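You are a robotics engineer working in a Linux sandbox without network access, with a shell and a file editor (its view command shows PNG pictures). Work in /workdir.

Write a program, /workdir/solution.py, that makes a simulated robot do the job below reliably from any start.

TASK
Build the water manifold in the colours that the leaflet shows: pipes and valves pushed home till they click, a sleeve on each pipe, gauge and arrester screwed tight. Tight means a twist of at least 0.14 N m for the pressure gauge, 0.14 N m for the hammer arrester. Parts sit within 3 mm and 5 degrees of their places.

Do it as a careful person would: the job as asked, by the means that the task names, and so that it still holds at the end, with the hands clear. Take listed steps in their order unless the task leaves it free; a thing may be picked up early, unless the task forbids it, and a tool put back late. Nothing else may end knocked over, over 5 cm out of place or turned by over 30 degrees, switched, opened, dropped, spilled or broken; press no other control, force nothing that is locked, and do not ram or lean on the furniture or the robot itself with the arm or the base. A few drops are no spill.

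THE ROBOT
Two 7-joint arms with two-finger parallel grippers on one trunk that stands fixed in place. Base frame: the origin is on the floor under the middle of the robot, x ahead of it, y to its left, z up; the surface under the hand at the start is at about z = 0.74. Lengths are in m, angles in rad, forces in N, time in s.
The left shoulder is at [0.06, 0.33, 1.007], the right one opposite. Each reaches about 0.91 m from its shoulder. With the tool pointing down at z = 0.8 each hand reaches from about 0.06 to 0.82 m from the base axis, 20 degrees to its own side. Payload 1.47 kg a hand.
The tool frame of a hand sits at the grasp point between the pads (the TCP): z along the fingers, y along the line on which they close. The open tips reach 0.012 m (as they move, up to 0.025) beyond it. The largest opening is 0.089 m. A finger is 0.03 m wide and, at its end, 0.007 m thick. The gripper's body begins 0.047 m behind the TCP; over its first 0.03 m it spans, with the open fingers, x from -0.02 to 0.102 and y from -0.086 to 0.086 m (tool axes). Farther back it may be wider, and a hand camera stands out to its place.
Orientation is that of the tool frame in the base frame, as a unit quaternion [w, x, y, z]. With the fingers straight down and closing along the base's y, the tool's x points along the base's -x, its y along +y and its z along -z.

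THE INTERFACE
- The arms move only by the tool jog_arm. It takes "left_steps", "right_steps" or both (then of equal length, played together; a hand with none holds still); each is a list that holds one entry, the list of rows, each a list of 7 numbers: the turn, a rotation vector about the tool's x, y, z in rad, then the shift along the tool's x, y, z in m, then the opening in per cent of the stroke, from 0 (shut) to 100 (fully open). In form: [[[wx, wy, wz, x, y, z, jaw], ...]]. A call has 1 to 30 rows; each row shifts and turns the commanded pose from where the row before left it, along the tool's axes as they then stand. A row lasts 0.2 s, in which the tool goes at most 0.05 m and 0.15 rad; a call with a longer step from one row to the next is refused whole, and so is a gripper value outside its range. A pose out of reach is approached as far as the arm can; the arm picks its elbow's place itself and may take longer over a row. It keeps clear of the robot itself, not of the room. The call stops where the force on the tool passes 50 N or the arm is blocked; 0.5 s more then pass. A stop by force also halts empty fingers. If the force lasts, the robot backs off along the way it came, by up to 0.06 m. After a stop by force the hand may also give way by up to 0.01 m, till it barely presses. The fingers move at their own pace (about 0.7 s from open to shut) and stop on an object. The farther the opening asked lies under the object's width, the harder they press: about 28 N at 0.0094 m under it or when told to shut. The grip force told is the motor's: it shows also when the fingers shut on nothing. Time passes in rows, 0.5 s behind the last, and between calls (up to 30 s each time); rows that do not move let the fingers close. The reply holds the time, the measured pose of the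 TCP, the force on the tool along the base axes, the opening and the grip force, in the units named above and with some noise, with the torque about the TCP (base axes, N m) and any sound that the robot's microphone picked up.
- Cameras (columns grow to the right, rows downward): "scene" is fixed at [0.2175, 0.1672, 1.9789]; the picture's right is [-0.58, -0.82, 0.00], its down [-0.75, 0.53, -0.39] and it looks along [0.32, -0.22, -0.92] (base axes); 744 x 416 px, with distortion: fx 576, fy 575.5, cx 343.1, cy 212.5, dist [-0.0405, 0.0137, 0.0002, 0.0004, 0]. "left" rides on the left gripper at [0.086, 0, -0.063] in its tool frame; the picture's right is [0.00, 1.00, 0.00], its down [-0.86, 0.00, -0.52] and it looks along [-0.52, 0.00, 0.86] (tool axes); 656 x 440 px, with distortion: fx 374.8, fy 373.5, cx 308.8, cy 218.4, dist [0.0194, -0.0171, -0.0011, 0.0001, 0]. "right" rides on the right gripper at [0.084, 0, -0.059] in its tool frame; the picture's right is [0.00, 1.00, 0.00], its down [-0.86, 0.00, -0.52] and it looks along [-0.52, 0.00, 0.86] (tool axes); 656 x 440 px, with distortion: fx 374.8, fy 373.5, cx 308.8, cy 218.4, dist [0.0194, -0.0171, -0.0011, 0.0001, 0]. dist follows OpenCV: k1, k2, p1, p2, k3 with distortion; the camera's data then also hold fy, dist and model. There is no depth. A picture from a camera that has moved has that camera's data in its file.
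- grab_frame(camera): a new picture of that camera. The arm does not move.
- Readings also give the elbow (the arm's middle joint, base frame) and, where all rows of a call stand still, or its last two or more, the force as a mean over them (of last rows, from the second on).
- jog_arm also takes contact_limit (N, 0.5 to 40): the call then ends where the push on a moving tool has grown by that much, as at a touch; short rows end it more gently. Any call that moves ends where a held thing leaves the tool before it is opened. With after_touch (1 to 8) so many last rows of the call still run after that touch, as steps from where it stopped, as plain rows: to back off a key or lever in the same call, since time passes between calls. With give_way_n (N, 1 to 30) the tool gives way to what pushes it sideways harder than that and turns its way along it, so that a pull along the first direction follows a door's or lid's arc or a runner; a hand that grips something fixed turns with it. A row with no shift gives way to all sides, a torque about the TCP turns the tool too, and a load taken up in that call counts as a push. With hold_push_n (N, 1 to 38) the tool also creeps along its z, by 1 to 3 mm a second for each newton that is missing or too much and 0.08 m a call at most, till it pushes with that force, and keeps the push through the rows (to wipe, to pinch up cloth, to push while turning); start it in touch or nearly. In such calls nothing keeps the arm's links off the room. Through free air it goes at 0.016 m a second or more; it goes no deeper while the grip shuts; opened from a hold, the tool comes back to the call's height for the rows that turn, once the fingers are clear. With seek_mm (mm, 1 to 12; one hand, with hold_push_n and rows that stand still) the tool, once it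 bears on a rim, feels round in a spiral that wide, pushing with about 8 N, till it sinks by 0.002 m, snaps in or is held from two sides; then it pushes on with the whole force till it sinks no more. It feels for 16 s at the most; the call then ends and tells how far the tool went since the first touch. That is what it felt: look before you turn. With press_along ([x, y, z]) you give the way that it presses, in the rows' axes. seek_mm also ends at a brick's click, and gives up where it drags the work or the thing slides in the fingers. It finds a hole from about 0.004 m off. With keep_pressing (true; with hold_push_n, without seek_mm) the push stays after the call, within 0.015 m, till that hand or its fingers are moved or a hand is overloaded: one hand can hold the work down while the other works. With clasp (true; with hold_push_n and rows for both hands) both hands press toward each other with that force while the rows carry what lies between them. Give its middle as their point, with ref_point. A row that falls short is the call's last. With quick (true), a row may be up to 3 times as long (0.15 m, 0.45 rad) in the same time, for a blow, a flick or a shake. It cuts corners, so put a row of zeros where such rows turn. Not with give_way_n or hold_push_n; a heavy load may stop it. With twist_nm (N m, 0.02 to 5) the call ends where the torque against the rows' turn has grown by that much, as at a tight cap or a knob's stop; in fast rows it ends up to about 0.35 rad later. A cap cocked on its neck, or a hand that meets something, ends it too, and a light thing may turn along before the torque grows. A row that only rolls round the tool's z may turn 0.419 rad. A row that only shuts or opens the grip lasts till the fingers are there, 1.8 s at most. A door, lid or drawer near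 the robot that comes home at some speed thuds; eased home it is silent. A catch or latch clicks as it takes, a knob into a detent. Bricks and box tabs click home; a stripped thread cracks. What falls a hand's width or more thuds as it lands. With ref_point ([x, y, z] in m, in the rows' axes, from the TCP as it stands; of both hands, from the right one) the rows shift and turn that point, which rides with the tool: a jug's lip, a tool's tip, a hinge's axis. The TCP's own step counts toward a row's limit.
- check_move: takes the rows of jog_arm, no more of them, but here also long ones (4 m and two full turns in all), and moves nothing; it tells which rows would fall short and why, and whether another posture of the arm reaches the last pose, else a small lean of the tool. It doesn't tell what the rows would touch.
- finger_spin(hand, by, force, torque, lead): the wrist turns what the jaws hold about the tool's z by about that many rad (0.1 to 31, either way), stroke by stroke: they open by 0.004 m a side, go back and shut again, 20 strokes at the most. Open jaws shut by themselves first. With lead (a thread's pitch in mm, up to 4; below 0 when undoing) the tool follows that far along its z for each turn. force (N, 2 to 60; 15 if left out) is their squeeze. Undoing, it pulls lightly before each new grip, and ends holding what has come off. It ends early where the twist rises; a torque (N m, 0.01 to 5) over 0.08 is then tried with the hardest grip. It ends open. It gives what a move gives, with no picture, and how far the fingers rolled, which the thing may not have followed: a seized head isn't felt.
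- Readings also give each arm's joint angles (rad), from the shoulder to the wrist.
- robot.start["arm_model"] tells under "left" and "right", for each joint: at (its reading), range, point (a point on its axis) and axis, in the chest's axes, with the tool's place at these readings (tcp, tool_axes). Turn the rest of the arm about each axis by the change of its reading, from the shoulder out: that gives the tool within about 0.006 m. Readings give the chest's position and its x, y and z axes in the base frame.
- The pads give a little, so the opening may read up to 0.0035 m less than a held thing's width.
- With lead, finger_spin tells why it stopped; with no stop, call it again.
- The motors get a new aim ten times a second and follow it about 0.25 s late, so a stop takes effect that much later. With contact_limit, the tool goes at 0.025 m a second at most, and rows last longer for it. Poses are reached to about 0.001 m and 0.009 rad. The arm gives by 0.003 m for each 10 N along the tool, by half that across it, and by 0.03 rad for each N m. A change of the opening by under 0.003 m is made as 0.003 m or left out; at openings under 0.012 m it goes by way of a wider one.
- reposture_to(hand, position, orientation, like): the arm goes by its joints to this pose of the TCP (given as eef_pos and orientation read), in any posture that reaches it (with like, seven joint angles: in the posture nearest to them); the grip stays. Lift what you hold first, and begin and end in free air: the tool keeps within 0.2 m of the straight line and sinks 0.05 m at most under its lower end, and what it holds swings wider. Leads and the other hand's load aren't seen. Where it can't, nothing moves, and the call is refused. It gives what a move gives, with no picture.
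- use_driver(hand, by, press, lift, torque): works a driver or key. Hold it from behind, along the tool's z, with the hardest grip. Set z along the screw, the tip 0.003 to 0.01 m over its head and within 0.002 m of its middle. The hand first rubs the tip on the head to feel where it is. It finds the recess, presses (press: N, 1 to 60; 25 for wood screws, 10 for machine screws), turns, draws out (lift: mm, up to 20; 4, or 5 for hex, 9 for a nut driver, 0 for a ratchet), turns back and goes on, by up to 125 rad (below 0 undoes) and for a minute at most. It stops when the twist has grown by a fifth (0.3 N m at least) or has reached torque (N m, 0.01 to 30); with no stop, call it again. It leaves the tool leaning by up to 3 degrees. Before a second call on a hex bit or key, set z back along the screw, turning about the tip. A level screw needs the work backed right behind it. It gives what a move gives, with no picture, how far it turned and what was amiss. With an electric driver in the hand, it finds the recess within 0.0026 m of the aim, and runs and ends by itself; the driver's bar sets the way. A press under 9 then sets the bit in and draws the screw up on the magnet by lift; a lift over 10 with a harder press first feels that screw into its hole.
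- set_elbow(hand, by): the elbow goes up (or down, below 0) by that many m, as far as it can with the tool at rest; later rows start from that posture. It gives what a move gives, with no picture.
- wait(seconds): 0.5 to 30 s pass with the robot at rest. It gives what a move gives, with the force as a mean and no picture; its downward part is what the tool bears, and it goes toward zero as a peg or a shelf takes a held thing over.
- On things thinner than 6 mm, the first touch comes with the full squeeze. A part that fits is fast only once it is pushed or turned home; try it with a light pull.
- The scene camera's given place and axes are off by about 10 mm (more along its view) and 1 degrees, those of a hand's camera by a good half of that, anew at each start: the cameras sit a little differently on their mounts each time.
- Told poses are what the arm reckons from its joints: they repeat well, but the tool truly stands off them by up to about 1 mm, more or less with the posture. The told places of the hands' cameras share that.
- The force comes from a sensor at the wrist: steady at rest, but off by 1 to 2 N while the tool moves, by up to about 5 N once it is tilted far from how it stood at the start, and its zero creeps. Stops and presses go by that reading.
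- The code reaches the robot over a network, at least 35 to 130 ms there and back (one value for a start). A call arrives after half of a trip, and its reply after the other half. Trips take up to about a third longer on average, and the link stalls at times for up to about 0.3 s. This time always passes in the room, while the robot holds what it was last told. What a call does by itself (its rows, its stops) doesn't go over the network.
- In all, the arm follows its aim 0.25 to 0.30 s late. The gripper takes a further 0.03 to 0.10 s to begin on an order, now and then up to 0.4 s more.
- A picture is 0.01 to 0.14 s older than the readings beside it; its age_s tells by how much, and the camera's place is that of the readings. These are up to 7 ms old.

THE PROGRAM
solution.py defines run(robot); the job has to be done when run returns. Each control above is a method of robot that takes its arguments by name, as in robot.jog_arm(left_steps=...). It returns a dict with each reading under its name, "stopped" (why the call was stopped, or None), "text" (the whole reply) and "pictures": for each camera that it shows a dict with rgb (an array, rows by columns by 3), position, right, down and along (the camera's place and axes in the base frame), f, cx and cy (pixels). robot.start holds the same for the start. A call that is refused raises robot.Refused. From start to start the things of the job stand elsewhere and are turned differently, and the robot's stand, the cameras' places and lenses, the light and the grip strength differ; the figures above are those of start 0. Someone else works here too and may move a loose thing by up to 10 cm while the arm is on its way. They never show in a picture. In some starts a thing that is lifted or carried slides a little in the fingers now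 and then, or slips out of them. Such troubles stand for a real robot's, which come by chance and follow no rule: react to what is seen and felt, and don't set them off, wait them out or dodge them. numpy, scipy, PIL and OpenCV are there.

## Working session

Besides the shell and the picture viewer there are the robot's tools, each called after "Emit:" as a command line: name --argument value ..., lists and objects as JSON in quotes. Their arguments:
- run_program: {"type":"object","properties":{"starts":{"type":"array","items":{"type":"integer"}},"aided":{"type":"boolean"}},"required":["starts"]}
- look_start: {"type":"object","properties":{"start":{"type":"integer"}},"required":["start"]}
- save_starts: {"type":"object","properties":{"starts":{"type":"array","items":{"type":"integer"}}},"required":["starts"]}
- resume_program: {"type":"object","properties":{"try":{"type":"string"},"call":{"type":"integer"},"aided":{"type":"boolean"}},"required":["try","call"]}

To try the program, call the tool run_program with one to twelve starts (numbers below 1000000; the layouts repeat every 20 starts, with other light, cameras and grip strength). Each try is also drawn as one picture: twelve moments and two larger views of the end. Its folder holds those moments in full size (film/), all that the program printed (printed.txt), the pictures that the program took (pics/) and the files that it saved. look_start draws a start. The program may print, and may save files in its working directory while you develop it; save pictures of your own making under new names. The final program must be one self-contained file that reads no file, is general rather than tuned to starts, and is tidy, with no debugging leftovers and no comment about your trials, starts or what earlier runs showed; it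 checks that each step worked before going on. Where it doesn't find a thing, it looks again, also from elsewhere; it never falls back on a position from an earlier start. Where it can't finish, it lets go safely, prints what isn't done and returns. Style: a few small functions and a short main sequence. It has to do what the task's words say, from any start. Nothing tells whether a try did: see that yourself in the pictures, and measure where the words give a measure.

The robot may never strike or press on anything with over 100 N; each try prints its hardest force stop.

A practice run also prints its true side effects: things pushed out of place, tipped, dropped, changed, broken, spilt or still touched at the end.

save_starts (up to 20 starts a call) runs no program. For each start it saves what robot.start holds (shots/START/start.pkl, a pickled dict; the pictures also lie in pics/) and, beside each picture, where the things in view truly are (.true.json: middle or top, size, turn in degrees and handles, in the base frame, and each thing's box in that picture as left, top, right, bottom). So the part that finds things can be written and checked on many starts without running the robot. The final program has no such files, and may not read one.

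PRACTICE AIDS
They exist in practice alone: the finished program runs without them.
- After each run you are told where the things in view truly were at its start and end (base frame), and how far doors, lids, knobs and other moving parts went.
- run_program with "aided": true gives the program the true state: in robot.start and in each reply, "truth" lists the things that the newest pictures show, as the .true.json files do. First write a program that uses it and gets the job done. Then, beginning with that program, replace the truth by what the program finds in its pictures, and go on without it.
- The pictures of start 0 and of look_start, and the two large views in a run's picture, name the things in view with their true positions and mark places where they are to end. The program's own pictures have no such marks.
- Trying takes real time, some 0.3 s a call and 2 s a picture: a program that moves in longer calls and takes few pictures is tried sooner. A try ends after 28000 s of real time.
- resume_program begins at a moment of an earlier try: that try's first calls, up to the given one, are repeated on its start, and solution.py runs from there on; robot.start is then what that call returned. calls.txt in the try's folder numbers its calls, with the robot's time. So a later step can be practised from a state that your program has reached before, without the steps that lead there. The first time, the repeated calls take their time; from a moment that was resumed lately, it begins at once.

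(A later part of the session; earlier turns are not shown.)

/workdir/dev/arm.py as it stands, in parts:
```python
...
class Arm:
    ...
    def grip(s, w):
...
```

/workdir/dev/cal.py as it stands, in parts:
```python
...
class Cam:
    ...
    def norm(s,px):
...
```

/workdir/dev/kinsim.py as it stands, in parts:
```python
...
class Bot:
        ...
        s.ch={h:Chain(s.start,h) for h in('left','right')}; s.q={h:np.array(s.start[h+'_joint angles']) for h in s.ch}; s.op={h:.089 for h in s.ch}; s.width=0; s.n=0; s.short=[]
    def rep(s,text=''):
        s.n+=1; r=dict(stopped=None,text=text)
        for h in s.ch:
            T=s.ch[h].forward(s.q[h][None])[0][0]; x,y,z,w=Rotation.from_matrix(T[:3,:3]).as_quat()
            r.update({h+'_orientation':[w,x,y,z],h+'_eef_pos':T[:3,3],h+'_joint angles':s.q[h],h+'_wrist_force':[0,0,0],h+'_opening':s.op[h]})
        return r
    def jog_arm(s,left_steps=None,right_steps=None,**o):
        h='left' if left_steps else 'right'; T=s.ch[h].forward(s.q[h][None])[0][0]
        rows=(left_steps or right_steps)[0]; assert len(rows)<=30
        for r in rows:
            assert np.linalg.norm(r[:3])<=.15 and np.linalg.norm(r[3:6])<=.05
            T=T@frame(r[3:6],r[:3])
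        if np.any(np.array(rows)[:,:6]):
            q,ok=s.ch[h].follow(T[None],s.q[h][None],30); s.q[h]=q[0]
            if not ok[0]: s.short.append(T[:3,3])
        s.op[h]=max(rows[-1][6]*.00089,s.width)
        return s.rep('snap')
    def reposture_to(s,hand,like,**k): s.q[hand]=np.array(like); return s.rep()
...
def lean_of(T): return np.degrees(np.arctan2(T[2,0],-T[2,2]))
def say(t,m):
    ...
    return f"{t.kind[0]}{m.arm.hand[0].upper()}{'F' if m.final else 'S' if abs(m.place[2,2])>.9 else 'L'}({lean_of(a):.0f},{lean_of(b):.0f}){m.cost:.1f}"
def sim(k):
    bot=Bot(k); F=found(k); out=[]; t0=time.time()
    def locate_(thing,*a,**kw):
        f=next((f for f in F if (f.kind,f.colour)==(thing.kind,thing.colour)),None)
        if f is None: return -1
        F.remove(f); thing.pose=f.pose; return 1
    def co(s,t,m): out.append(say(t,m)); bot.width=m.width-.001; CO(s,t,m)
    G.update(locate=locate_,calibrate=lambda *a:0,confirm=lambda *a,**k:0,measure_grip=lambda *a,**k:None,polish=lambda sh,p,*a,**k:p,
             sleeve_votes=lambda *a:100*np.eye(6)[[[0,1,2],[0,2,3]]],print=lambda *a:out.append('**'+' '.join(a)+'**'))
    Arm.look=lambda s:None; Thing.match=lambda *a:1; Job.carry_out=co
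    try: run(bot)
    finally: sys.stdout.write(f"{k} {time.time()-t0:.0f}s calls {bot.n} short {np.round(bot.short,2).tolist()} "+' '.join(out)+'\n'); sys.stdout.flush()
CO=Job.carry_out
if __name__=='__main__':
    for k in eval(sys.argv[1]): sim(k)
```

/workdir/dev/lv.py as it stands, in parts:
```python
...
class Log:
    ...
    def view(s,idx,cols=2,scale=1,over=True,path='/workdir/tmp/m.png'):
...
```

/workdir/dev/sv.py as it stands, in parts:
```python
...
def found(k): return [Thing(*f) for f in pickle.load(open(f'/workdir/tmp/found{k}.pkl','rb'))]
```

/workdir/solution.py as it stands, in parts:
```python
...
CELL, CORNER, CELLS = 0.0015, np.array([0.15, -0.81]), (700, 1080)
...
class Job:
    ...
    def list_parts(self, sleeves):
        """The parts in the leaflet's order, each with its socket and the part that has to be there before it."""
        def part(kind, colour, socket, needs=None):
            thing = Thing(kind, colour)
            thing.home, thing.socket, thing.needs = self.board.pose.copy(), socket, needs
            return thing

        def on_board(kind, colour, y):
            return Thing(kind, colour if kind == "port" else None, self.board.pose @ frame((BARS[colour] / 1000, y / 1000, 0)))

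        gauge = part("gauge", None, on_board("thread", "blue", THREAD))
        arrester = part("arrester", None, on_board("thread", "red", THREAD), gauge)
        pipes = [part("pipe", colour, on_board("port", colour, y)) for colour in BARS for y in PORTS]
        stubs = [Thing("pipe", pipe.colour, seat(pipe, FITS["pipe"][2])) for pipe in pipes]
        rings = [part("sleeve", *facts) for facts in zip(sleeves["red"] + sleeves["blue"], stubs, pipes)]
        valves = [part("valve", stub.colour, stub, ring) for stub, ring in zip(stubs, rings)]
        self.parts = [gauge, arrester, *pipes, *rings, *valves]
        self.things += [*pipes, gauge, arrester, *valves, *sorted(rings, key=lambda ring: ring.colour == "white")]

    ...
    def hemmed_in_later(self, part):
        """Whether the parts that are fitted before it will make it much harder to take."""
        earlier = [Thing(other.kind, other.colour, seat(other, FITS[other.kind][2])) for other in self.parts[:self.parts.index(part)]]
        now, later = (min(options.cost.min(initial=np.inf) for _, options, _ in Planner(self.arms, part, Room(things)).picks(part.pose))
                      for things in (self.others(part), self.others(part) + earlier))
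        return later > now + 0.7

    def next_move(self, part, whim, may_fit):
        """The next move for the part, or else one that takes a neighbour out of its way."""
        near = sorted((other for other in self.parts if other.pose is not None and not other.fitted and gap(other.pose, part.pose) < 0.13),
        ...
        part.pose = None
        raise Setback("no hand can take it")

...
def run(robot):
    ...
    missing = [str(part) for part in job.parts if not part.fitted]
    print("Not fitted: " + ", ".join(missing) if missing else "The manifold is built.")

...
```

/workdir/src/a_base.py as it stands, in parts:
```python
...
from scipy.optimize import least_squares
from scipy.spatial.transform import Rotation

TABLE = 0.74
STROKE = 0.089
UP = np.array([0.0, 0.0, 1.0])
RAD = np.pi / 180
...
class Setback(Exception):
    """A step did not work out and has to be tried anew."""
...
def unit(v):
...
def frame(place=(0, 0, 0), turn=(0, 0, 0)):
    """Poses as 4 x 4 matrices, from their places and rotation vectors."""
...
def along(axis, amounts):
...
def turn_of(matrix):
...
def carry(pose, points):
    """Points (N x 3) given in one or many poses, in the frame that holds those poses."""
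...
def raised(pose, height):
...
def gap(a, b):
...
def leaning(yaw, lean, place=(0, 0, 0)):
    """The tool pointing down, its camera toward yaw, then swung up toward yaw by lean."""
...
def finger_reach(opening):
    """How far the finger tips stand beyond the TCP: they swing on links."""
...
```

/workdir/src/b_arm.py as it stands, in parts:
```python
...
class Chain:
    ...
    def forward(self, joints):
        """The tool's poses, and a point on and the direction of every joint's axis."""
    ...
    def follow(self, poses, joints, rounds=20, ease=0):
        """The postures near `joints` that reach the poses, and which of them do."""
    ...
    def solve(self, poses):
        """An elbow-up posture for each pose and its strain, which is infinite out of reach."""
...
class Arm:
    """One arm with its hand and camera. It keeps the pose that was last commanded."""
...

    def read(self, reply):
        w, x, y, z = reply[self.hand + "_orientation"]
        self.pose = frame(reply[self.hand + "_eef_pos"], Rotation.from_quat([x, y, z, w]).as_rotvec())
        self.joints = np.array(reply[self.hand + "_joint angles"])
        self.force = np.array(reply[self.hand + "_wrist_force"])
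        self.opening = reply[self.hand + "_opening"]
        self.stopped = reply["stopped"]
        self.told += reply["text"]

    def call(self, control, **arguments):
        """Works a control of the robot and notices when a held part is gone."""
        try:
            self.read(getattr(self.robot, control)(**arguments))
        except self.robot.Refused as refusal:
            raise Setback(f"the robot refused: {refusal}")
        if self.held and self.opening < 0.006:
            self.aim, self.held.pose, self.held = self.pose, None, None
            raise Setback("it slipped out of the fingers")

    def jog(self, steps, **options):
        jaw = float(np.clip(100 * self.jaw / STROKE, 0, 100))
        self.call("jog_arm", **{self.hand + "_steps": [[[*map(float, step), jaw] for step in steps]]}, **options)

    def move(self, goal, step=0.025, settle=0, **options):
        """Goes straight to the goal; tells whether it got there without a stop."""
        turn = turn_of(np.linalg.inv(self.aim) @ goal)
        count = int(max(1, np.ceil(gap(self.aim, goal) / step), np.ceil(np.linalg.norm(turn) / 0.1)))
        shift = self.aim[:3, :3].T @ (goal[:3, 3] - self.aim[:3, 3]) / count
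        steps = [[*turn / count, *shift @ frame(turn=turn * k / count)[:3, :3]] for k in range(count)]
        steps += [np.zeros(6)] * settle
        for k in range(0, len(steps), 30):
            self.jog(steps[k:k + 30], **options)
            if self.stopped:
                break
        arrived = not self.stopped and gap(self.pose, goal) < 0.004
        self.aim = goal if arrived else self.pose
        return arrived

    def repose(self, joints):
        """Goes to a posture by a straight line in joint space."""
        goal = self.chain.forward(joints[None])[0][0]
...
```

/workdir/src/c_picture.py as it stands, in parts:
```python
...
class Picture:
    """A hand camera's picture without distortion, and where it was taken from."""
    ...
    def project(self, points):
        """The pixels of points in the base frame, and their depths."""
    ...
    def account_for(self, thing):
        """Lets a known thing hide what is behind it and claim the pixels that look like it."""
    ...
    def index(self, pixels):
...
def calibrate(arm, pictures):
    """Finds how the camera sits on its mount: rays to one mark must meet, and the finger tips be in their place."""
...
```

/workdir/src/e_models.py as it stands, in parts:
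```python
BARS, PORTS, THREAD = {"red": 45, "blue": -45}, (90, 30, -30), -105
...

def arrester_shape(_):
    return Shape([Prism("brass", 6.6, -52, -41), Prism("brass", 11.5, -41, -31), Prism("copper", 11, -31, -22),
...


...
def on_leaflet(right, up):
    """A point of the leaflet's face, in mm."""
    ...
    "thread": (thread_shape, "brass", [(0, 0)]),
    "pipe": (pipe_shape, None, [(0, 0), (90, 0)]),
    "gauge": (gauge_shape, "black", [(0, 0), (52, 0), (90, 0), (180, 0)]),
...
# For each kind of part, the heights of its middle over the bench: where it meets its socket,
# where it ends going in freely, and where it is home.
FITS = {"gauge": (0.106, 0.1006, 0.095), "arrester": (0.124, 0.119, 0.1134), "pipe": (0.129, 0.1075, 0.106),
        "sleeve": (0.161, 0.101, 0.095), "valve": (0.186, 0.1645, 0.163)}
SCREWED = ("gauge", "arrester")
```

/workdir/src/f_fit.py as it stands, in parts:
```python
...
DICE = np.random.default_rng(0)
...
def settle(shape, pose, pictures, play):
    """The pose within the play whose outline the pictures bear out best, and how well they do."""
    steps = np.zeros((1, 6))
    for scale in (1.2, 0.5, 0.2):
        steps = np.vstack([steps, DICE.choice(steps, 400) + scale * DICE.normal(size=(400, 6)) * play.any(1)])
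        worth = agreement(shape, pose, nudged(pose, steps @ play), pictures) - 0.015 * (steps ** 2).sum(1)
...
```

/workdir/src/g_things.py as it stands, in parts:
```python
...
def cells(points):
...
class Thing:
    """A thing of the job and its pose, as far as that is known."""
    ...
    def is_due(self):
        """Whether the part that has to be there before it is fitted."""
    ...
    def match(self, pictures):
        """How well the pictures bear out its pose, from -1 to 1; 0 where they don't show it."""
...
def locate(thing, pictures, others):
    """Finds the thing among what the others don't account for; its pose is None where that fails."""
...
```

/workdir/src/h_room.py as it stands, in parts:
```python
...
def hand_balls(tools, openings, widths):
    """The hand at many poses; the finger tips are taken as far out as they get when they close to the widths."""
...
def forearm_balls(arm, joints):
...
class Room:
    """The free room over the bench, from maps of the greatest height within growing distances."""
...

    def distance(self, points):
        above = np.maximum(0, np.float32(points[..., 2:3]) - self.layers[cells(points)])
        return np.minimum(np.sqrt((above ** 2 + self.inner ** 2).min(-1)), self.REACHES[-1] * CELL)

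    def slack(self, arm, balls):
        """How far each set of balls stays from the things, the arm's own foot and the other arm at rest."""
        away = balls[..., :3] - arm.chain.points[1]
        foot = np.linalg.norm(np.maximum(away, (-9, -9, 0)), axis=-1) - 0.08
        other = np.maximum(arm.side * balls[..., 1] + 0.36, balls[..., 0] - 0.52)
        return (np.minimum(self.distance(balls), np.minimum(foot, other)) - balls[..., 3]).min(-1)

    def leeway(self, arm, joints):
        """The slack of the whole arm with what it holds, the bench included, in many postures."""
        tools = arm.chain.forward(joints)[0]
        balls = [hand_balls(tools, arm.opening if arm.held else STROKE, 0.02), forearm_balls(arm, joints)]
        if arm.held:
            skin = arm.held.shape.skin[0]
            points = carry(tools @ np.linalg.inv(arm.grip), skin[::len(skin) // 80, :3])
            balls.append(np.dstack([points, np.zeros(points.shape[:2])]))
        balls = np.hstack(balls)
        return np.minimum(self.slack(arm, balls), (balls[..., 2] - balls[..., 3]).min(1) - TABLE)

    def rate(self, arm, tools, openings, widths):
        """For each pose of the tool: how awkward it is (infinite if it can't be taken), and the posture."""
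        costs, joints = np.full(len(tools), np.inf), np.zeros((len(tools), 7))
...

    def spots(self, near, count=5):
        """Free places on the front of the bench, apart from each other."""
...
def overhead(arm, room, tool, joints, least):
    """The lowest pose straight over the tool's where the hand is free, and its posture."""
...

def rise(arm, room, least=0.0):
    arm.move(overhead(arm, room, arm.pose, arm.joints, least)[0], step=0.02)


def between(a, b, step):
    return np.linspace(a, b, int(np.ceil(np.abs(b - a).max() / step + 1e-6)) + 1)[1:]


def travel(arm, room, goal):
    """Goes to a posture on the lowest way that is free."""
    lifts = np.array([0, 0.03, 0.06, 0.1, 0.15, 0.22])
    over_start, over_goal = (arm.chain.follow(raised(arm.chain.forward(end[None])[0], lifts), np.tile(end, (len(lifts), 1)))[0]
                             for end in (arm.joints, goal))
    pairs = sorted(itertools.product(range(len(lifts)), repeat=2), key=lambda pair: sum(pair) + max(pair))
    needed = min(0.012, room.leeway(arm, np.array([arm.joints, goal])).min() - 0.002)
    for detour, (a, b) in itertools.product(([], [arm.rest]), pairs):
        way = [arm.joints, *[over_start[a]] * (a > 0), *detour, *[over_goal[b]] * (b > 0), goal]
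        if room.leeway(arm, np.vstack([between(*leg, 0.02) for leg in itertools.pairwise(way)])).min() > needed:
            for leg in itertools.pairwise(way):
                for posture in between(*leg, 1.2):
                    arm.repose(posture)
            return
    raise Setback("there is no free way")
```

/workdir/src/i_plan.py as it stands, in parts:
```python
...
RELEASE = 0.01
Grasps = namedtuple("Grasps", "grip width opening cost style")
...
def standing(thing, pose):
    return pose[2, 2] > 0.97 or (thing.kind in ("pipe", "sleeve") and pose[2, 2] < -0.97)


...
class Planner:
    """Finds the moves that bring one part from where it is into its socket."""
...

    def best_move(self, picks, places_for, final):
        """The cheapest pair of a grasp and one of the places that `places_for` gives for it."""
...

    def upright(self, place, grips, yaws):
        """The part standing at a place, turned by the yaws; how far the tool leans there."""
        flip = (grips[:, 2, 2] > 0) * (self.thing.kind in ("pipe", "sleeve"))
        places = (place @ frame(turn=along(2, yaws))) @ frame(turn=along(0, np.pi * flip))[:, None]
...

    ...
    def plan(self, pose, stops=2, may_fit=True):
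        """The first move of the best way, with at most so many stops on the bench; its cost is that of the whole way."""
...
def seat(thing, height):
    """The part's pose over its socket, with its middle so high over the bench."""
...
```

```bash
cd /workdir; python3 - <<'EOF'
s=open('src/a_base.py').read()
s=s.replace("from scipy.spatial.transform","from scipy.sparse.csgraph import dijkstra\nfrom scipy.spatial.transform")
open('src/a_base.py','w').write(s)

s=open('src/b_arm.py').read()
a=s.index('    def read(self, reply):')
s=s[:a]+'''    def read(self, reply):
        w, x, y, z = reply[self.hand + "_orientation"]
        self.pose = frame(reply[self.hand + "_eef_pos"], Rotation.from_quat([x, y, z, w]).as_rotvec())
        self.joints = np.array(reply[self.hand + "_joint angles"])
        self.force = np.array(reply[self.hand + "_wrist_force"])
        self.opening = reply[self.hand + "_opening"]
        self.stopped = bool(reply["stopped"]) or "out of reach" in reply["text"]
        self.told += reply["text"]

    def call(self, control, **arguments):
        """Works a control of the robot and notices when a held part is gone."""
        try:
            self.read(getattr(self.robot, control)(**arguments))
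        except self.robot.Refused as refusal:
            raise Setback(f"the robot refused: {refusal}")
        if self.stopped:
            self.aim = self.pose
        if self.held and self.opening < 0.006:
            self.held.pose, self.held, self.aim = None, None, self.pose
            raise Setback("it slipped out of the fingers")

    def jog(self, steps, **options):
        jaw = float(np.clip(100 * self.jaw / STROKE, 0, 100))
        self.call("jog_arm", **{self.hand + "_steps": [[[*map(float, step), jaw] for step in steps]]}, **options)

    def move(self, goal, step=0.025, pause=0, **options):
        """Goes straight to the goal; tells whether it got there without a stop."""
        turn = turn_of(np.linalg.inv(self.aim) @ goal)
        count = int(max(1, np.ceil(gap(self.aim, goal) / step), np.ceil(np.linalg.norm(turn) / 0.1)))
        shift = self.aim[:3, :3].T @ (goal[:3, 3] - self.aim[:3, 3]) / count
        steps = [[*turn / count, *shift @ frame(turn=turn * k / count)[:3, :3]] for k in range(count)]
        steps += [np.zeros(6)] * pause
        for k in range(0, len(steps), 30):
            self.jog(steps[k:k + 30], **options)
            if self.stopped:
                return False
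        self.aim = goal
        return True

    def feel_down(self, goal, slowly=0.012):
        """Goes down to the goal, the last of the way slowly; tells whether it met nothing."""
        if self.aim[2, 3] > goal[2, 3] + slowly and not self.move(raised(goal, slowly), 0.005, contact_limit=4):
            return False
        return not slowly or self.move(goal, 0.0012, contact_limit=3)

    def repose(self, joints):
        """Goes to a posture by a straight line in joint space."""
        goal = self.chain.forward(joints[None])[0][0]
        x, y, z, w = Rotation.from_matrix(goal[:3, :3]).as_quat().tolist()
        self.call("reposture_to", hand=self.hand, position=goal[:3, 3].tolist(), orientation=[w, x, y, z],
                  like=joints.tolist())
        if self.stopped:
            raise Setback("the arm was stopped on its way")
        self.aim = goal

    def seek_hole(self):
        self.jog(np.zeros((3, 6)), hold_push_n=8, press_along=(-self.pose[2, :3]).tolist(), seek_mm=4)
        self.aim = self.pose

    def bear_down(self, force):
        """Presses harder and harder, yielding sideways, till something snaps or the force is reached."""
        for _ in range(20):
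            if "snap" in self.told or self.force[2] > force:
                break
            deeper = np.clip(0.0003 * (force + 5 - self.force[2]), 0.001, 0.005)
            if not self.move(frame((*0.0002 * self.force[:2], -deeper)) @ self.aim, 0.003, pause=1):
                break
        self.move(self.aim, pause=3)

    def set_jaw(self, opening):
        if opening != self.jaw:
            self.jaw = opening
            self.move(self.aim)

    def look(self):
        self.move(self.aim)
        return Picture(self.robot.grab_frame(camera=self.hand)["pictures"][self.hand], self)
'''
open('src/b_arm.py','w').write(s)

s=open('src/h_room.py').read()
a=s.index('    def distance(self'); b=s.index('    def rate(')
s=s[:a]+'''    def distance(self, points):
        """How far points are from the things; below 0 inside them."""
        above = np.float32(points[..., 2:3]) - self.layers[cells(points)]
        outside = np.sqrt((np.maximum(0, above) ** 2 + self.inner ** 2).min(-1))
        return np.minimum(outside, self.REACHES[-1] * CELL) + np.minimum(0, above[..., 0])

    def slack(self, arm, balls):
        """How far each set of balls stays from the things, the wall, the arm's own foot and the other arm at rest."""
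        foot = np.linalg.norm(np.maximum(balls[..., :3] - arm.chain.points[1], (-9, -9, 0)), axis=-1) - 0.08
        other = np.maximum(arm.side * balls[..., 1] + 0.36, balls[..., 0] - 0.52)
        return (np.min([self.distance(balls), 1.05 - balls[..., 0], foot, other], axis=0) - balls[..., 3]).min(-1)

    def leeway(self, arm, joints):
        """The slack of the whole arm with what it holds, in many postures; the bench is given a wider berth."""
        tools = arm.chain.forward(joints)[0]
        balls = [hand_balls(tools, arm.opening if arm.held else STROKE, 0.02), forearm_balls(arm, joints)]
        if arm.held:
            skin = arm.held.shape.skin[0]
            points = carry(tools @ np.linalg.inv(arm.grip), skin[::len(skin) // 80, :3])
            balls.append(np.dstack([points, np.zeros(points.shape[:2])]))
        balls = np.hstack(balls)
        return np.minimum(self.slack(arm, balls), ((balls[..., 2] - balls[..., 3]).min(1) - TABLE) / 4)

'''+s[b:]
a=s.index('def rise(')
s=s[:a]+'''def rise(arm, room, least=0.0):
    arm.move(overhead(arm, room, arm.pose, arm.joints, least)[0], 0.015)


def between(a, b, step):
    return np.linspace(a, b, int(np.ceil(np.abs(b - a).max() / step + 1e-6)) + 1)[1:]


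def find_way(arm, room, goal):
    """Postures that lead to the goal on a short way that keeps clear of everything."""
    lifts, stops = np.array([0.04, 0.08, 0.14, 0.22]), [goal, arm.joints, arm.rest]
    for posture in (goal, arm.joints, (goal + arm.joints) / 2):
        stops += [*arm.chain.follow(raised(arm.chain.forward(posture[None])[0], lifts), np.tile(posture, (4, 1)))[0]]
    costs, leeways = np.linalg.norm(np.array(stops)[:, None] - stops, axis=2) + 0.15, {}
    while True:
        onward, way = dijkstra(costs, indices=0, return_predecessors=True)[1], [1]
        while way[-1]:
            way.append(onward[way[-1]])
        if leeways.keys() >= set(itertools.pairwise(way)):
            break
        for a, b in set(itertools.pairwise(way)) - leeways.keys():
            leeways[a, b] = room.leeway(arm, between(stops[a], stops[b], 0.02))
            costs[b, a] += 0.02 * np.exp((0.018 - leeways[a, b]) / 0.004).sum()
    needed = min(0.006, room.leeway(arm, arm.joints[None])[0] - 0.001)
    if min(leeways[leg].min() for leg in itertools.pairwise(way)) < needed:
        raise Setback("there is no free way")
    return [stops[stop] for stop in way]


def travel(arm, room, goal):
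    for leg in itertools.pairwise(find_way(arm, room, goal)):
        for posture in between(*leg, 1.2):
            arm.repose(posture)


def hover(arm, room, tool, joints, least):
    travel(arm, room, overhead(arm, room, tool, joints, least)[1])
'''
open('src/h_room.py','w').write(s)

s=open('src/f_fit.py').read()
s=s.replace("""    for scale in (1.2, 0.5, 0.2):
        steps = np.vstack([steps, DICE.choice(steps, 400) + scale * DICE.normal(size=(400, 6)) * play.any(1)])""","""    for scale, count in ((1.3, 1500), (0.4, 500), (0.15, 300)):
        steps = np.vstack([steps, DICE.choice(steps, count) + scale * DICE.normal(size=(count, 6)) * play.any(1)])""")
open('src/f_fit.py','w').write(s)
EOF
cat > src/j_skills.py <<'EOF'


# ---------------------------------------------------------------- handling one part

LIKELY = 0.42


def look_around(arm, things):
    """A new picture in which the things are accounted for."""
    picture = arm.look()
    for thing in things:
        picture.account_for(thing)
    return picture


def confirm(arm, thing, others, trust=0.0):
    """Looks whether a loose part is where it is thought to be; tells by how much its pose had to be changed."""
    picture, before = look_around(arm, others), thing.pose
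    turn = 0.15 * (thing.kind == "valve") if abs(before[2, 2]) > 0.97 else 0.05
    ways_up = [before] + [before @ OVER] * (thing.kind == "pipe" and before[2, 3] < TABLE + 0.05)
    play = np.diag([0.003, 0.003, 0, 0, 0, turn])
    pose, likeness = max((settle(thing.shape, pose, [picture], play) for pose in ways_up), key=lambda fit: fit[1])
    if likeness < LIKELY - trust:
        raise Setback("it is not where it was")
    thing.pose = pose if likeness > LIKELY else before
    return np.abs(carry(thing.pose, thing.shape.corners) - carry(before, thing.shape.corners)).max()


def measure_grip(arm, picture):
    """Sees how the part sits in the fingers, where it may have slid or swung; tells whether that could be made out."""
    thing, (x, y, z) = arm.held, picture.tool[:3, :3].T
    expected = picture.tool @ np.linalg.inv(arm.grip)
    lever = expected[:3, 3] - carry(picture.tool, along(2, [0.016]))[0]
    play = np.array([[*0.0015 * x, 0, 0, 0], [*0.0004 * y, 0, 0, 0], [*0.001 * z, 0, 0, 0],
                     [*0.01 * np.cross(y, lever), *0.01 * y],
                     [0, 0, 0, *0.04 * (thing.kind == "valve") * expected[:3, 2]], np.zeros(6)])
    firm = settle(thing.shape, expected, [picture], play)
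    slid = settle(thing.shape, expected, [picture], play * np.array([[3], [1], [4], [6], [3], [0]]))
    pose, likeness = slid if slid[1] > firm[1] + 0.1 else firm
    thing.pose = pose if likeness > LIKELY else expected
    arm.grip = np.linalg.inv(thing.pose) @ picture.tool
    picture.account_for(thing)
    return likeness > LIKELY


def take(thing, move, others, trust):
    """Looks at a part and lifts it, unless it lies otherwise than the move was planned for."""
    arm = move.arm
    arm.set_jaw(STROKE)
    hover(arm, Room([*others, thing]), thing.pose @ move.grip, move.pick, 0.06)
    if confirm(arm, thing, others, trust) > 0.006:
        return False
    tool, arm.jaw = thing.pose @ move.grip, move.opening
    arm.move(raised(tool, arm.aim[2, 3] - tool[2, 3]), pause=4)
    if not arm.feel_down(tool, slowly=0):
        raise Setback("the fingers met something")
    arm.set_jaw(0)
    if not move.width - 0.005 < arm.opening < move.width + 0.004:
        arm.set_jaw(move.opening)
        raise Setback("the fingers did not close on it")
    arm.held, arm.grip = thing, np.linalg.inv(thing.pose) @ arm.pose
    rise(arm, Room(others), 0.02)
    return True


def let_go(arm, others):
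    thing, arm.held = arm.held, None
    thing.pose = arm.pose @ np.linalg.inv(arm.grip)
    arm.set_jaw(min(STROKE, arm.opening + RELEASE))
    rise(arm, Room([*others, thing]), 0.06)
    arm.set_jaw(STROKE)


def set_down(move, others):
    """Puts the held part on the bench."""
    arm, thing = move.arm, move.arm.held
    hover(arm, Room(others), move.place @ arm.grip, move.put, 0.015)
    measure_grip(arm, look_around(arm, others))
    tool = move.place @ arm.grip
    arm.move(raised(tool, arm.aim[2, 3] - tool[2, 3]))
    arm.feel_down(raised(tool, -0.012), slowly=0.018)
    let_go(arm, others)
    thing.pose = frame((*thing.pose[:2, 3], move.place[2, 3]), turn_of(move.place))


def sight_socket(arm, posture, room, others):
    """Looks at the held part and, past it, at its socket."""
    thing = arm.held
    tool = seat(thing, FITS[thing.kind][0]) @ arm.grip
    hover(arm, room, frame(-0.03 * unit(tool[:3, 0] * (1, 1, 0))) @ tool, posture, 0.015)
    picture = look_around(arm, others)
    made_out = measure_grip(arm, picture)
    pose, likeness = settle(thing.socket.shape, thing.socket.pose, [picture], np.diag([0.0012, 0.0012, 0, 0, 0, 0]))
    if likeness > LIKELY:
        thing.socket.pose = pose
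    return made_out


def insert(move, others, trust):
    """Lowers the held part into its socket as far as it goes freely."""
    arm, thing, room = move.arm, move.arm.held, Room(others)
    mouth, bottom, _ = FITS[thing.kind]
    thing.home[:3, :3] = move.place[:3, :3]
    if not sight_socket(arm, move.put, room, others) and not trust:
        raise Setback("it sits badly in the fingers")
    tool = seat(thing, mouth) @ arm.grip
    inside = raised(tool, max(bottom - mouth, -0.008))
    hover(arm, room, tool, move.put, 0.012)
    arm.move(raised(tool, arm.aim[2, 3] - tool[2, 3]), pause=1)
    arm.told = ""
    arm.feel_down(inside)
    if arm.pose[2, 3] > inside[2, 3] + 0.0025:
        arm.seek_hole()
    if arm.pose[2, 3] > inside[2, 3] + 0.0025:
        raise Setback("it does not go into its socket")
    arm.feel_down(raised(arm.aim, tool[2, 3] + bottom - mouth - arm.aim[2, 3]), slowly=0)


def screw_tight(arm):
    """Turns the held part in, stroke by stroke; tells whether it got tight."""
    thing, arm.held = arm.held, None
    for _ in range(4):
        arm.call("finger_spin", hand=arm.hand, by=31, lead=1.41, torque=0.22)
        if "rose to the torque" in arm.told or "shut on nothing" in arm.told:
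            break
    arm.aim, arm.jaw, arm.held = arm.pose, arm.opening, thing
    return "rose to the torque" in arm.told


def fit(move, others, trust):
    """Puts the held part into its socket and lets go. Pipes and valves then still have to be pressed home."""
    arm, thing = move.arm, move.arm.held
    insert(move, others, trust)
    tight = thing.kind in SCREWED and screw_tight(arm)
    let_go(arm, others)
    thing.pose = seat(thing, FITS[thing.kind][2])
    thing.fitted = tight or thing.kind == "sleeve" or "snap" in arm.told
    if thing.kind in SCREWED and not tight:
        raise Setback("it did not get tight")
    if not thing.fitted:
        confirm(arm, thing, others, trust)


def is_seated(thing):
    """Whether a part that is pushed on stands in its socket, a valve with its handle to the front."""
    askew = np.linalg.norm(turn_of(np.linalg.inv(thing.home) @ thing.pose)) * (thing.kind == "valve")
    return (thing.kind not in SCREWED and thing.is_due() and thing.pose[2, 2] > 0.97 and askew < 2.5 * RAD
            and gap(thing.pose, seat(thing, FITS[thing.kind][2])) < 0.006)


def pressing(arms, thing, room):
    """The arm, the tool's pose and the posture with which shut finger tips stand best on top of a part."""
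    yaw, lean = (grid.ravel() for grid in np.meshgrid(np.arange(0, 360, 15) * RAD, (0, 12 * RAD, 24 * RAD, -12 * RAD)))
    tips = np.column_stack([0.015 * np.sign(lean), 0 * lean, 0 * lean - finger_reach(0)])
    tools = leaning(yaw, lean, thing.pose[:3, 3] + thing.shape.corners[:, 2].max() * UP) @ frame(tips)
    choices = []
    for arm in arms:
        costs, postures = room.rate(arm, raised(tools, 0.015), 0, 0)
        costs += 10 * np.abs(lean) + 0.3 * np.linalg.norm(postures - arm.joints, axis=1)
        choices += [(costs.min(), arm, tools[costs.argmin()], postures[costs.argmin()])]
    cost, *choice = min(choices, key=lambda choice: choice[0])
    if np.isinf(cost):
        raise Setback("no hand can press it")
    return choice


def press_home(thing, arm, tool, posture, room):
    hover(arm, room, tool, posture, 0.02)
    arm.told, above = "", arm.aim
    arm.set_jaw(0)
    if arm.feel_down(raised(tool, -0.005)):
        raise Setback("the fingers did not meet it")
    arm.bear_down(42)
    arm.move(above, 0.01)
    if "snap" not in arm.told:
        raise Setback("it did not click")
EOF
cat > src/k_job.py <<'EOF'


# ---------------------------------------------------------------- the leaflet

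# In the leaflet's drawing of the finished manifold (half mm to the right and up): its left, right, lowest and
# highest corner, and the sleeves on each bar from the inlet end on.
CORNERS = np.array([(62, 68, 1), (261, 86, 1), (233, 36, 1), (124, 186, 1)])
SLEEVES = {"red": ((123, 135, 1), (153.5, 129, 1), (184, 123, 1)),
           "blue": ((107.5, 109, 1), (138.5, 103.5, 1), (169.5, 97.5, 1))}
HUES = {"red": -3, "orange": 17, "yellow": 45, "green": 130, "blue": 222}


def read_sleeves(picture, leaflet):
    """The colours of the sleeves on each bar, or None where the picture doesn't show the drawing well."""
    face = np.dstack(np.broadcast_arrays(*on_leaflet(*np.meshgrid(np.arange(-80, 80, 0.5), np.arange(-5, 110, 0.5)))))
    pixels = np.float32(picture.project(carry(leaflet.pose, face / 1000))[0])
    sheet = cv2.remap(np.float32(picture.rgb) + 1, pixels, None, cv2.INTER_LINEAR, borderMode=cv2.BORDER_REPLICATE)
    sheet = cv2.cvtColor(np.float32(cv2.blur(sheet, (3, 3)) / np.percentile(sheet, 75, axis=(0, 1))), cv2.COLOR_RGB2HSV)
    ink = cv2.morphologyEx(np.uint8((sheet[..., 1] > 0.25) | (sheet[..., 2] < 0.55)), cv2.MORPH_OPEN, np.ones((3, 3)))
    blots = cv2.connectedComponents(ink)[1]
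    drawing = np.argwhere(blots == blots[76, 160])[:, ::-1]
    corners = [drawing[np.argsort(drawing @ way)[-6:]].mean(0) for way in ((-1, -0.5), (1, 0.3), (0.3, -1), (0, 1))]
    warp, misses = np.linalg.lstsq(CORNERS, corners, rcond=None)[:2]
    if misses.sum() > 6 or np.abs(warp[:2] - np.eye(2)).max() > 0.12:
        return None

    def colour(spot):
        hue, saturation, _ = sheet[tuple(np.int32(np.round(spot @ warp))[::-1])]
        return min(HUES, key=lambda name: abs((hue - HUES[name] + 180) % 360 - 180)) if saturation > 0.18 else "white"

    return {bar: [colour(spot) for spot in spots] for bar, spots in SLEEVES.items()}


def list_parts(board, sleeves):
    """The parts in the leaflet's order, each with its socket and the part that has to be there before it."""
    def part(kind, colour, socket, needs=None):
        thing = Thing(kind, colour)
        thing.home, thing.socket, thing.needs = board.pose.copy(), socket, needs
        return thing

    def on_board(kind, bar, y):
        return Thing(kind, bar if kind == "port" else None, board.pose @ frame((BARS[bar] / 1000, y / 1000, 0)))

    gauge = part("gauge", None, on_board("thread", "blue", THREAD))
    arrester = part("arrester", None, on_board("thread", "red", THREAD), gauge)
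    pipes = [part("pipe", bar, on_board("port", bar, y)) for bar in BARS for y in PORTS]
    stubs = [Thing("pipe", pipe.colour, seat(pipe, FITS["pipe"][2])) for pipe in pipes]
    rings = [part("sleeve", *facts) for facts in zip(sleeves["red"] + sleeves["blue"], stubs, pipes)]
    valves = [part("valve", stub.colour, stub, ring) for stub, ring in zip(stubs, rings)]
    return [gauge, arrester, *pipes, *rings, *valves]


# ---------------------------------------------------------------- the job

# Views of the left half of the bench: the point looked at (x, y), the tool's yaw and lean (degrees).
VIEWS = np.array([(0.45, 0.38, 0, 25), (0.76, 0.38, 0, 38), (0.74, 0.10, -25, 45), (0.48, 0.08, -70, 31),
                  (0.52, 0.22, 40, 3), (0.66, 0.28, 20, 60)])
PLAINEST_FIRST = ("board", "leaflet", "rack", "pipe", "gauge", "arrester", "valve", "sleeve")


def viewing(target, yaw, lean, distance):
    """The tool's poses from which its camera sees the target a little above the picture's middle."""
    return leaning(yaw, lean, target) @ frame((-0.086, 0, 0.063) - np.multiply.outer(distance, unit([-0.39, 0, 0.92])))


class Job:
    """The arms, what is known of the bench, and the steps of the job."""

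    def __init__(self, robot):
        self.arms = [Arm(robot, hand) for hand in ("left", "right")]
        self.board, self.leaflet, self.rack = self.things = [Thing(kind) for kind in PLAINEST_FIRST[:3]]
        self.parts, self.pictures = [], []
        self.upset, self.setbacks = True, 0

    def others(self, *things):
        return [other for other in self.things + self.parts if other not in things and other.pose is not None]

    def park(self, but=None):
        for arm in self.arms:
            if arm is not but and np.abs(arm.joints - arm.rest).max() > 0.05:
                travel(arm, Room(self.others(arm.held)), arm.rest)

    def photograph(self):
        """Takes pictures of the whole bench, each time from somewhat other places."""
        spread, self.pictures, room = bool(self.pictures) * np.array([0.04, 0.05, 25, 8]), [], Room(self.others())
        for arm in self.arms:
            self.park(but=arm)
            arm.set_jaw(STROKE)
            x, y, yaw, lean = ((VIEWS + spread * DICE.uniform(-1, 1, VIEWS.shape)) * (1, arm.side, arm.side * RAD, RAD)).T
            postures, strain = arm.chain.solve(viewing(np.column_stack([x, y, 0 * x + TABLE]), yaw, lean, 0.42))
            own = []
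            for posture in postures[np.isfinite(strain) & (room.leeway(arm, postures) > 0.015)]:
                travel(arm, room, posture)
                own.append(arm.look())
            if arm.bench_colour is None:
                calibrate(arm, own)
            self.pictures += own

    def seek(self, things):
        """Finds things in the newest pictures. Board, leaflet and rack are otherwise taken to be where they were."""
        things = sorted(things, key=lambda thing: (PLAINEST_FIRST.index(thing.kind), thing.colour == "white"))
        before = [thing.pose for thing in things]
        for thing in things:
            thing.pose = None
        for thing, pose in zip(things, before):
            locate(thing, self.pictures, self.others(thing))
            if thing.pose is None and thing in self.things:
                thing.pose = pose

    def survey(self):
        """Seeks whatever is missing or is no longer where it was."""
        self.photograph()
        self.seek([thing for thing in self.things + self.parts
                   if thing.pose is None or (not thing.fitted and thing.match(self.pictures) < 0.1)])

    def read_leaflet(self):
        """Reads the sleeves' colours from close by, till two views agree."""
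        target = carry(self.leaflet.pose, np.array([on_leaflet(0, 50)]) / 1000)[0]
        yaw, lean, distance = DICE.uniform((-0.5, 0.9, 0.22), (0.5, 1.15, 0.34), (60, 3)).T
        room, views, readings = Room(self.others()), [], []
        for arm in self.arms:
            costs, postures = room.rate(arm, viewing(target, yaw, lean, distance), STROKE, STROKE)
            costs += 10 * distance + np.where(room.leeway(arm, postures) > 0.02, 0, np.inf)
            views += [(cost, arm, posture) for cost, posture in zip(costs, postures) if np.isfinite(cost)]
        for _, arm, posture in sorted(views, key=lambda view: view[0])[:6]:
            self.park(but=arm)
            travel(arm, room, posture)
            reading = read_sleeves(arm.look(), self.leaflet)
            if reading and reading in readings:
                return reading
            readings.append(reading)
        self.leaflet.pose = None
        raise Setback("the leaflet could not be read")

    def take_stock(self):
        """Lists and finds the parts, and gives those that are alike to their sockets from left to right."""
        if any(thing.pose is None for thing in self.things):
            raise Setback("board, leaflet or rack not found")
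        self.parts = list_parts(self.board, self.read_leaflet())
        self.seek(self.parts)
        for sort in {(part.kind, part.colour) for part in self.parts}:
            alike = [part for part in self.parts if (part.kind, part.colour) == sort and part.pose is not None]
            poses = sorted((part.pose for part in alike), key=lambda pose: pose[1, 3])
            for part, pose in zip(sorted(alike, key=lambda part: part.socket.pose[1, 3]), poses):
                part.pose = pose

    def planner(self, part, things):
        return Planner(self.arms, part, Room(things), 0.3 * self.setbacks)

    def hemmed_in_later(self, part):
        """Whether the parts that are fitted before it will make it much harder to take."""
        earlier = [Thing(other.kind, other.colour, seat(other, FITS[other.kind][2]))
                   for other in self.parts[:self.parts.index(part)]]
        now, later = (self.planner(part, self.others(part) + more).ease_of_taking() for more in ([], earlier))
        return later > now + 0.7

    def next_move(self, part, may_fit):
        """The next move for the part, or else one that takes a neighbour out of its way."""
        near = sorted((other for other in self.others() if other in self.parts and not other.fitted
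                       and gap(other.pose, part.pose) < 0.13), key=lambda other: gap(other.pose, part.pose))
        for thing in near:
            move = self.planner(thing, self.others(thing)).plan(thing.pose, may_fit=may_fit and thing is part)
            if np.isfinite(move.cost):
                return thing, move
        raise Setback("no hand can take it")

    def carry_out(self, thing, move):
        """Takes a part and puts it into its socket or on the bench; tells whether it was taken."""
        others, trust = self.others(thing), 0.1 * (self.setbacks // 2)
        self.park(but=move.arm)
        if not take(thing, move, others, trust):
            return False
        if move.final:
            fit(move, others, trust)
        else:
            set_down(move, others)
            confirm(move.arm, thing, others, trust)
        return True

    def finish(self, part):
        """Makes a part that stands in its socket click home."""
        if part.kind != "sleeve":
            room = Room(self.others())
            arm, tool, posture = pressing(self.arms, part, room)
            self.park(but=arm)
            press_home(part, arm, tool, posture, room)
        part.pose, part.fitted = seat(part, FITS[part.kind][2]), True

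    def work_on(self, part, may_fit=True):
        """Fits a part, or only moves it to a free spot."""
        try:
            for _ in range(12):
                if part.pose is None:
                    raise Setback("it was not found")
                if is_seated(part):
                    return self.finish(part)
                thing, move = self.next_move(part, may_fit)
                if self.carry_out(thing, move) and thing is part and (part.fitted or not may_fit):
                    return
            raise Setback("it takes too many moves")
        except Setback:
            part.pose = None
            raise

    def empty_hands(self):
        """Lifts the hands clear and puts down what they hold."""
        for arm in self.arms:
            others = self.others(arm.held)
            rise(arm, Room(others))
            if arm.held:
                set_down(self.planner(arm.held, others).put_aside(arm), others)

    def attempt(self, name, step, *arguments, tries=8):
        """Does a step; after each setback it empties the hands, looks at the whole bench and begins anew."""
        for self.setbacks in range(tries):
            try:
                if self.upset:
                    self.empty_hands()
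                    self.survey()
                    self.upset = False
                return step(*arguments)
            except Setback as setback:
                self.upset = True
                print(f"{name}: {setback}")

    def withdraw(self):
        self.upset = False
        self.attempt("withdrawing", lambda: (self.empty_hands(), self.park()), tries=3)


def run(robot):
    job = Job(robot)
    job.attempt("taking stock", job.take_stock)
    for part in job.parts:
        if part.pose is not None and job.hemmed_in_later(part):
            job.attempt(part, job.work_on, part, False, tries=3)
    for part in job.parts:
        if part.is_due():
            job.attempt(part, job.work_on, part)
    job.withdraw()
    missing = [str(part) for part in job.parts if not part.fitted] if job.parts else ["any part"]
    print("Not fitted: " + ", ".join(missing) if missing else "The manifold is built.")
EOF
python3 - <<'EOF'
s=open('/workdir/src/i_plan.py').read()
s=s.replace('''    def best_move(self''','''    def ease_of_taking(self):
        return min(options.cost.min(initial=np.inf) for _, options, _ in self.picks(self.thing.pose))

    def put_aside(self, arm):
        """The best move that puts what the arm holds on the bench."""
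        picks = [(arm, Grasps(arm.grip[None], *np.array([[arm.opening], [arm.opening], [0], [0]])), arm.joints[None])]
        move = min((self.best_move(picks, partial(places_for, spot), False) for spot in self.room.spots(arm.pose[1, 3], 8)
                    for places_for in (self.stood_at, self.laid_at)), key=lambda move: move.cost)
        if np.isinf(move.cost):
            raise Setback("there is no place to put it")
        return move

    def best_move(self''')
s=s.replace('''    return pose[2, 2] > 0.97 or (thing.kind in ("pipe", "sleeve") and pose[2, 2] < -0.97)''','''    return pose[2, 2] > 0.97 or (thing.kind == "sleeve" and pose[2, 2] < -0.97)''')
s=s.replace('''(self.thing.kind in ("pipe", "sleeve"))''','''(self.thing.kind == "sleeve")''')
open('/workdir/src/i_plan.py','w').write(s)
s=open('/workdir/src/e_models.py').read()
s=s.replace('"pipe": (pipe_shape, None, [(0, 0), (90, 0)])','"pipe": (pipe_shape, None, [(0, 0), (90, 0)])')
s=s.replace('''FITS = {"gauge": (0.106, 0.1006, 0.095), "arrester": (0.124, 0.119, 0.1134), "pipe": (0.129, 0.1075, 0.106),
        "sleeve": (0.161, 0.101, 0.095), "valve": (0.186, 0.1645, 0.163)}''','''FITS = {"gauge": (0.106, 0.1003, 0.095), "arrester": (0.124, 0.1185, 0.1134), "pipe": (0.129, 0.1095, 0.106),
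        "sleeve": (0.161, 0.101, 0.095), "valve": (0.186, 0.1665, 0.163)}''')
s=s.replace("# where it ends going in freely, and where it is home.","# how far it is lowered into it, and where it is home.")
open('/workdir/src/e_models.py','w').write(s)
EOF
cat tmp/d0.txt tmp/d1.txt
```

```text
0 b79 l90 r96 p98 p97 p106 p108 p105 p99 g120 a85 v85 v91 v83 v93 v93 v104 s119 s109 s120 s123 s123 s116 | spur | err 2.5 1.3 1.9 89s
10 b83 l95 r98 p108 p104 p101 p106 p104 p104 g122 a87 v86 v89 v85 v101 v98 v85 s122 s118 s111 s115 s120 s119 | spur so38/67 | err 1.8 1.5 2.3 87s
11 b89 l96 r105 p105 p101 p99 p105 p103 p106 g118 a80 v91 v89 v85 v90 v106 v87 s121 s119 s115 s109 s111 s113 | spur so36/38 | err 2.1 1.7 1.3 76s
```

```bash
cd /workdir/dev; python3 - <<'EOF'
s=open('kinsim.py').read()
s=s.replace("def rep(s,text=''):\n        s.n+=1; r=dict(stopped=None,text=text)","def rep(s,text='',stopped=None):\n        s.n+=1; r=dict(stopped=stopped,text=text)")
s=s.replace("        return s.rep('snap')","        shut=s.op[h]==0\n        return s.rep('snap'*shut,'touch' if shut and o.get('contact_limit')==3 else None)")
a=s.index('def sim(k)')
s=s[:a]+'''def sim(k):
    bot=Bot(k); F=found(k); out=[]; t0=time.time(); TR=Room(found(k)); worst=[9,9]
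    def locate_(thing,*a,**kw):
        f=next((f for f in F if (f.kind,f.colour)==(thing.kind,thing.colour)),None)
        if f is None: raise SystemError('lost '+str(thing))
        F.remove(f); thing.pose=f.pose
    def co(s,t,m):
        out.append(say(t,m)); bot.width=m.width-.001; r=CO(s,t,m); bot.width=0; return r
    def fw(arm,room,goal):
        way=FW(arm,room,goal); Q=np.vstack([between(*l,.02) for l in itertools.pairwise(way)])
        worst[0]=min(worst[0],room.leeway(arm,Q).min())
        if not out: worst[1]=min(worst[1],TR.leeway(arm,Q).min())
        return way
    def pr(*a):
        r=PR(*a); out.append(f"{r[0].hand[0]}{lean_of(r[1]):.0f}"); return r
    G.update(locate=locate_,calibrate=lambda *a:0,confirm=lambda *a,**k:0,measure_grip=lambda *a,**k:True,settle=lambda sh,p,*a,**k:(p,1),look_around=lambda *a:None,find_way=fw,pressing=pr,
             read_sleeves=lambda *a:{'red':['white','yellow','green'],'blue':['white','green','orange']},print=lambda *a:out.append('**'+' '.join(a)+'**'))
    Arm.look=lambda s:None; Thing.match=lambda *a:1; Job.carry_out=co
    try: run(bot)
    except SystemError as e: out.append(str(e))
    finally: sys.stdout.write(f"{k} {time.time()-t0:.0f}s calls {bot.n} leeway {np.round(worst,3)*1000} short {np.round(bot.short,2).tolist()} "+' '.join(out).replace('-0','0')+'\\n'); sys.stdout.flush()
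CO,FW,PR=Job.carry_out,find_way,pressing
if __name__=='__main__':
    for k in eval(sys.argv[1]): sim(k)
'''
open('kinsim.py','w').write(s)
EOF
sleep 400; OMP_NUM_THREADS=1 timeout 170 python3 kinsim.py "[0]"; cat ../tmp/d0.txt ../tmp/d1.txt
```

```text
0 20s calls 41 leeway [20. 10.] short [] gLS(10,10)1.3
0 b79 l90 r96 p98 p97 p106 p108 p105 p99 g120 a85 v85 v91 v83 v93 v93 v104 s119 s109 s120 s123 s123 s116 | spur | err 2.5 1.3 1.9 89s
1 b75 l97 r105 p102 p101 p103 p101 p97 p102 g116 a92 v87 v85 v86 v109 v88 v83 s128 s124 s115 s111 s120 s124 | spur so57/62 | err 2.9 2.4 0.9 78s
2 b79 l94 r91 p102 p98 p99 p100 p99 p102 g115 a73 v90 v82 v73 v86 v87 v102 s122 s112 s119 s120 s114 s112 | spur so20/62 sw19/51 | err 1.9 0.7 1.9 94s
3 b85 l97 r111 p100 p102 p96 p104 p104 p103 g123 a93 v86 v90 v91 v85 v85 v85 s119 s119 s121 s121 s108 s111 | spur sw30/40 | err 2.2 1.8 1.6 72s
4 b89 l88 r111 p110 p106 p110 p114 p109 p108 g125 a88 v85 v92 v84 v92 v100 v96 s128 s125 s119 s119 s121 s114 | spur so22/60 | err 1.6 1.3 1.6 68s
5 b94 l96 r107 p101 p103 p92 p105 p101 p98 g119 a91 v88 v88 v84 v94 v90 v104 s117 s115 s124 s107 s122 s112 | spur g 62/40 so18/74 | err 2.1 2.1 1.8 67s
6 b78 l90 r92 p104 p105 p97 p104 p103 p105 g118 a70 v86 v95 v79 v85 v92 v86 s115 s118 s118 s120 s119 s106 | spur g 43/35 | err 2.0 1.6 1.9 66s
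7 b87 l88 r105 p100 p103 p106 p98 p100 p99 g117 a93 v91 v86 v94 v91 v103 v86 s121 s116 s122 s119 s121 s124 | spur g 50/38 so89/26 | err 1.4 1.2 1.2 59s
10 b83 l95 r98 p108 p104 p101 p106 p104 p104 g122 a87 v86 v89 v85 v101 v98 v85 s122 s118 s111 s115 s120 s119 | spur so38/67 | err 1.8 1.5 2.3 87s
11 b89 l96 r105 p105 p101 p99 p105 p103 p106 g118 a80 v91 v89 v85 v90 v106 v87 s121 s119 s115 s109 s111 s113 | spur so36/38 | err 2.1 1.7 1.3 76s
12 b91 l99 r109 p102 p97 p101 p103 p100 p95 g83 a89 v98 v100 v85 v93 v88 v91 s123 s116 s118 s122 s110 s120 | spur g 60/32 so23/69 | err 1.3 0.8 1.0 72s
13 b88 l80 r94 p99 p89 p94 p101 p97 p95 g117 a89 v99 v89 v84 v92 v89(t89) v92 s122 s120 s119 s116 s111 s113 | spur g 60/30 so35/38 sw31/48 | err 2.0 1.7 2.2 87s
14 b90 l88 r105 p104 p98 p97 p99 p100 p96 g118 a82 v86 v79 v79 v86 v83 v74 s120 s122 s124 s118 s113 s112 | spur g 62/28 so17/71 | err 2.2 1.3 0.9 105s
15 b89 l93 r96 p105 p104 p100 p105 p103 p107 g116 a83 v89 v93 v82 v85(t91) v82 v80 s114 s120 s118 s118 s114 s111 | spur g 63/32 so21/74 | err 2.9 2.1 3.5 79s
16 b79 l86 r112 p101 p105 p104 p100 p98 p97 g119 a91 v95 v88 v82 v89(t90) v92 v85 s119 s123 s109 s116 s118 s101 | spur g 60/34 so45/37 | err 2.4 1.6 2.5 70sTraceback (most recent call last):
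  File "/workdir/dev/kinsim.py", line 57, in <module>
    for k in eval(sys.argv[1]): sim(k)
                                ~~~^^^
  File "/workdir/dev/kinsim.py", line 52, in sim
    try: run(bot)
         ~~~^^^^^
  File "<string>", line 1507, in run
  File "<string>", line 1489, in attempt
  File "<string>", line 1466, in work_on
  File "/workdir/dev/kinsim.py", line 41, in co
    out.append(say(t,m)); bot.width=m.width-.001; r=CO(s,t,m); bot.width=0; return r
                                                    ~~^^^^^^^
  File "<string>", line 1439, in carry_out
  File "<string>", line 1149, in take
  File "<string>", line 234, in set_jaw
  File "<string>", line 195, in move
  File "<string>", line 185, in jog
  File "<string>", line 174, in call
  File "/workdir/dev/kinsim.py", line 27, in jog_arm
    return s.rep('snap'*shut,'touch' if shut and o.get('contact_limit')==3 else None)
                 ~~~~~~^~~~~
TypeError: can't multiply sequence by non-int of type 'numpy.bool'
```

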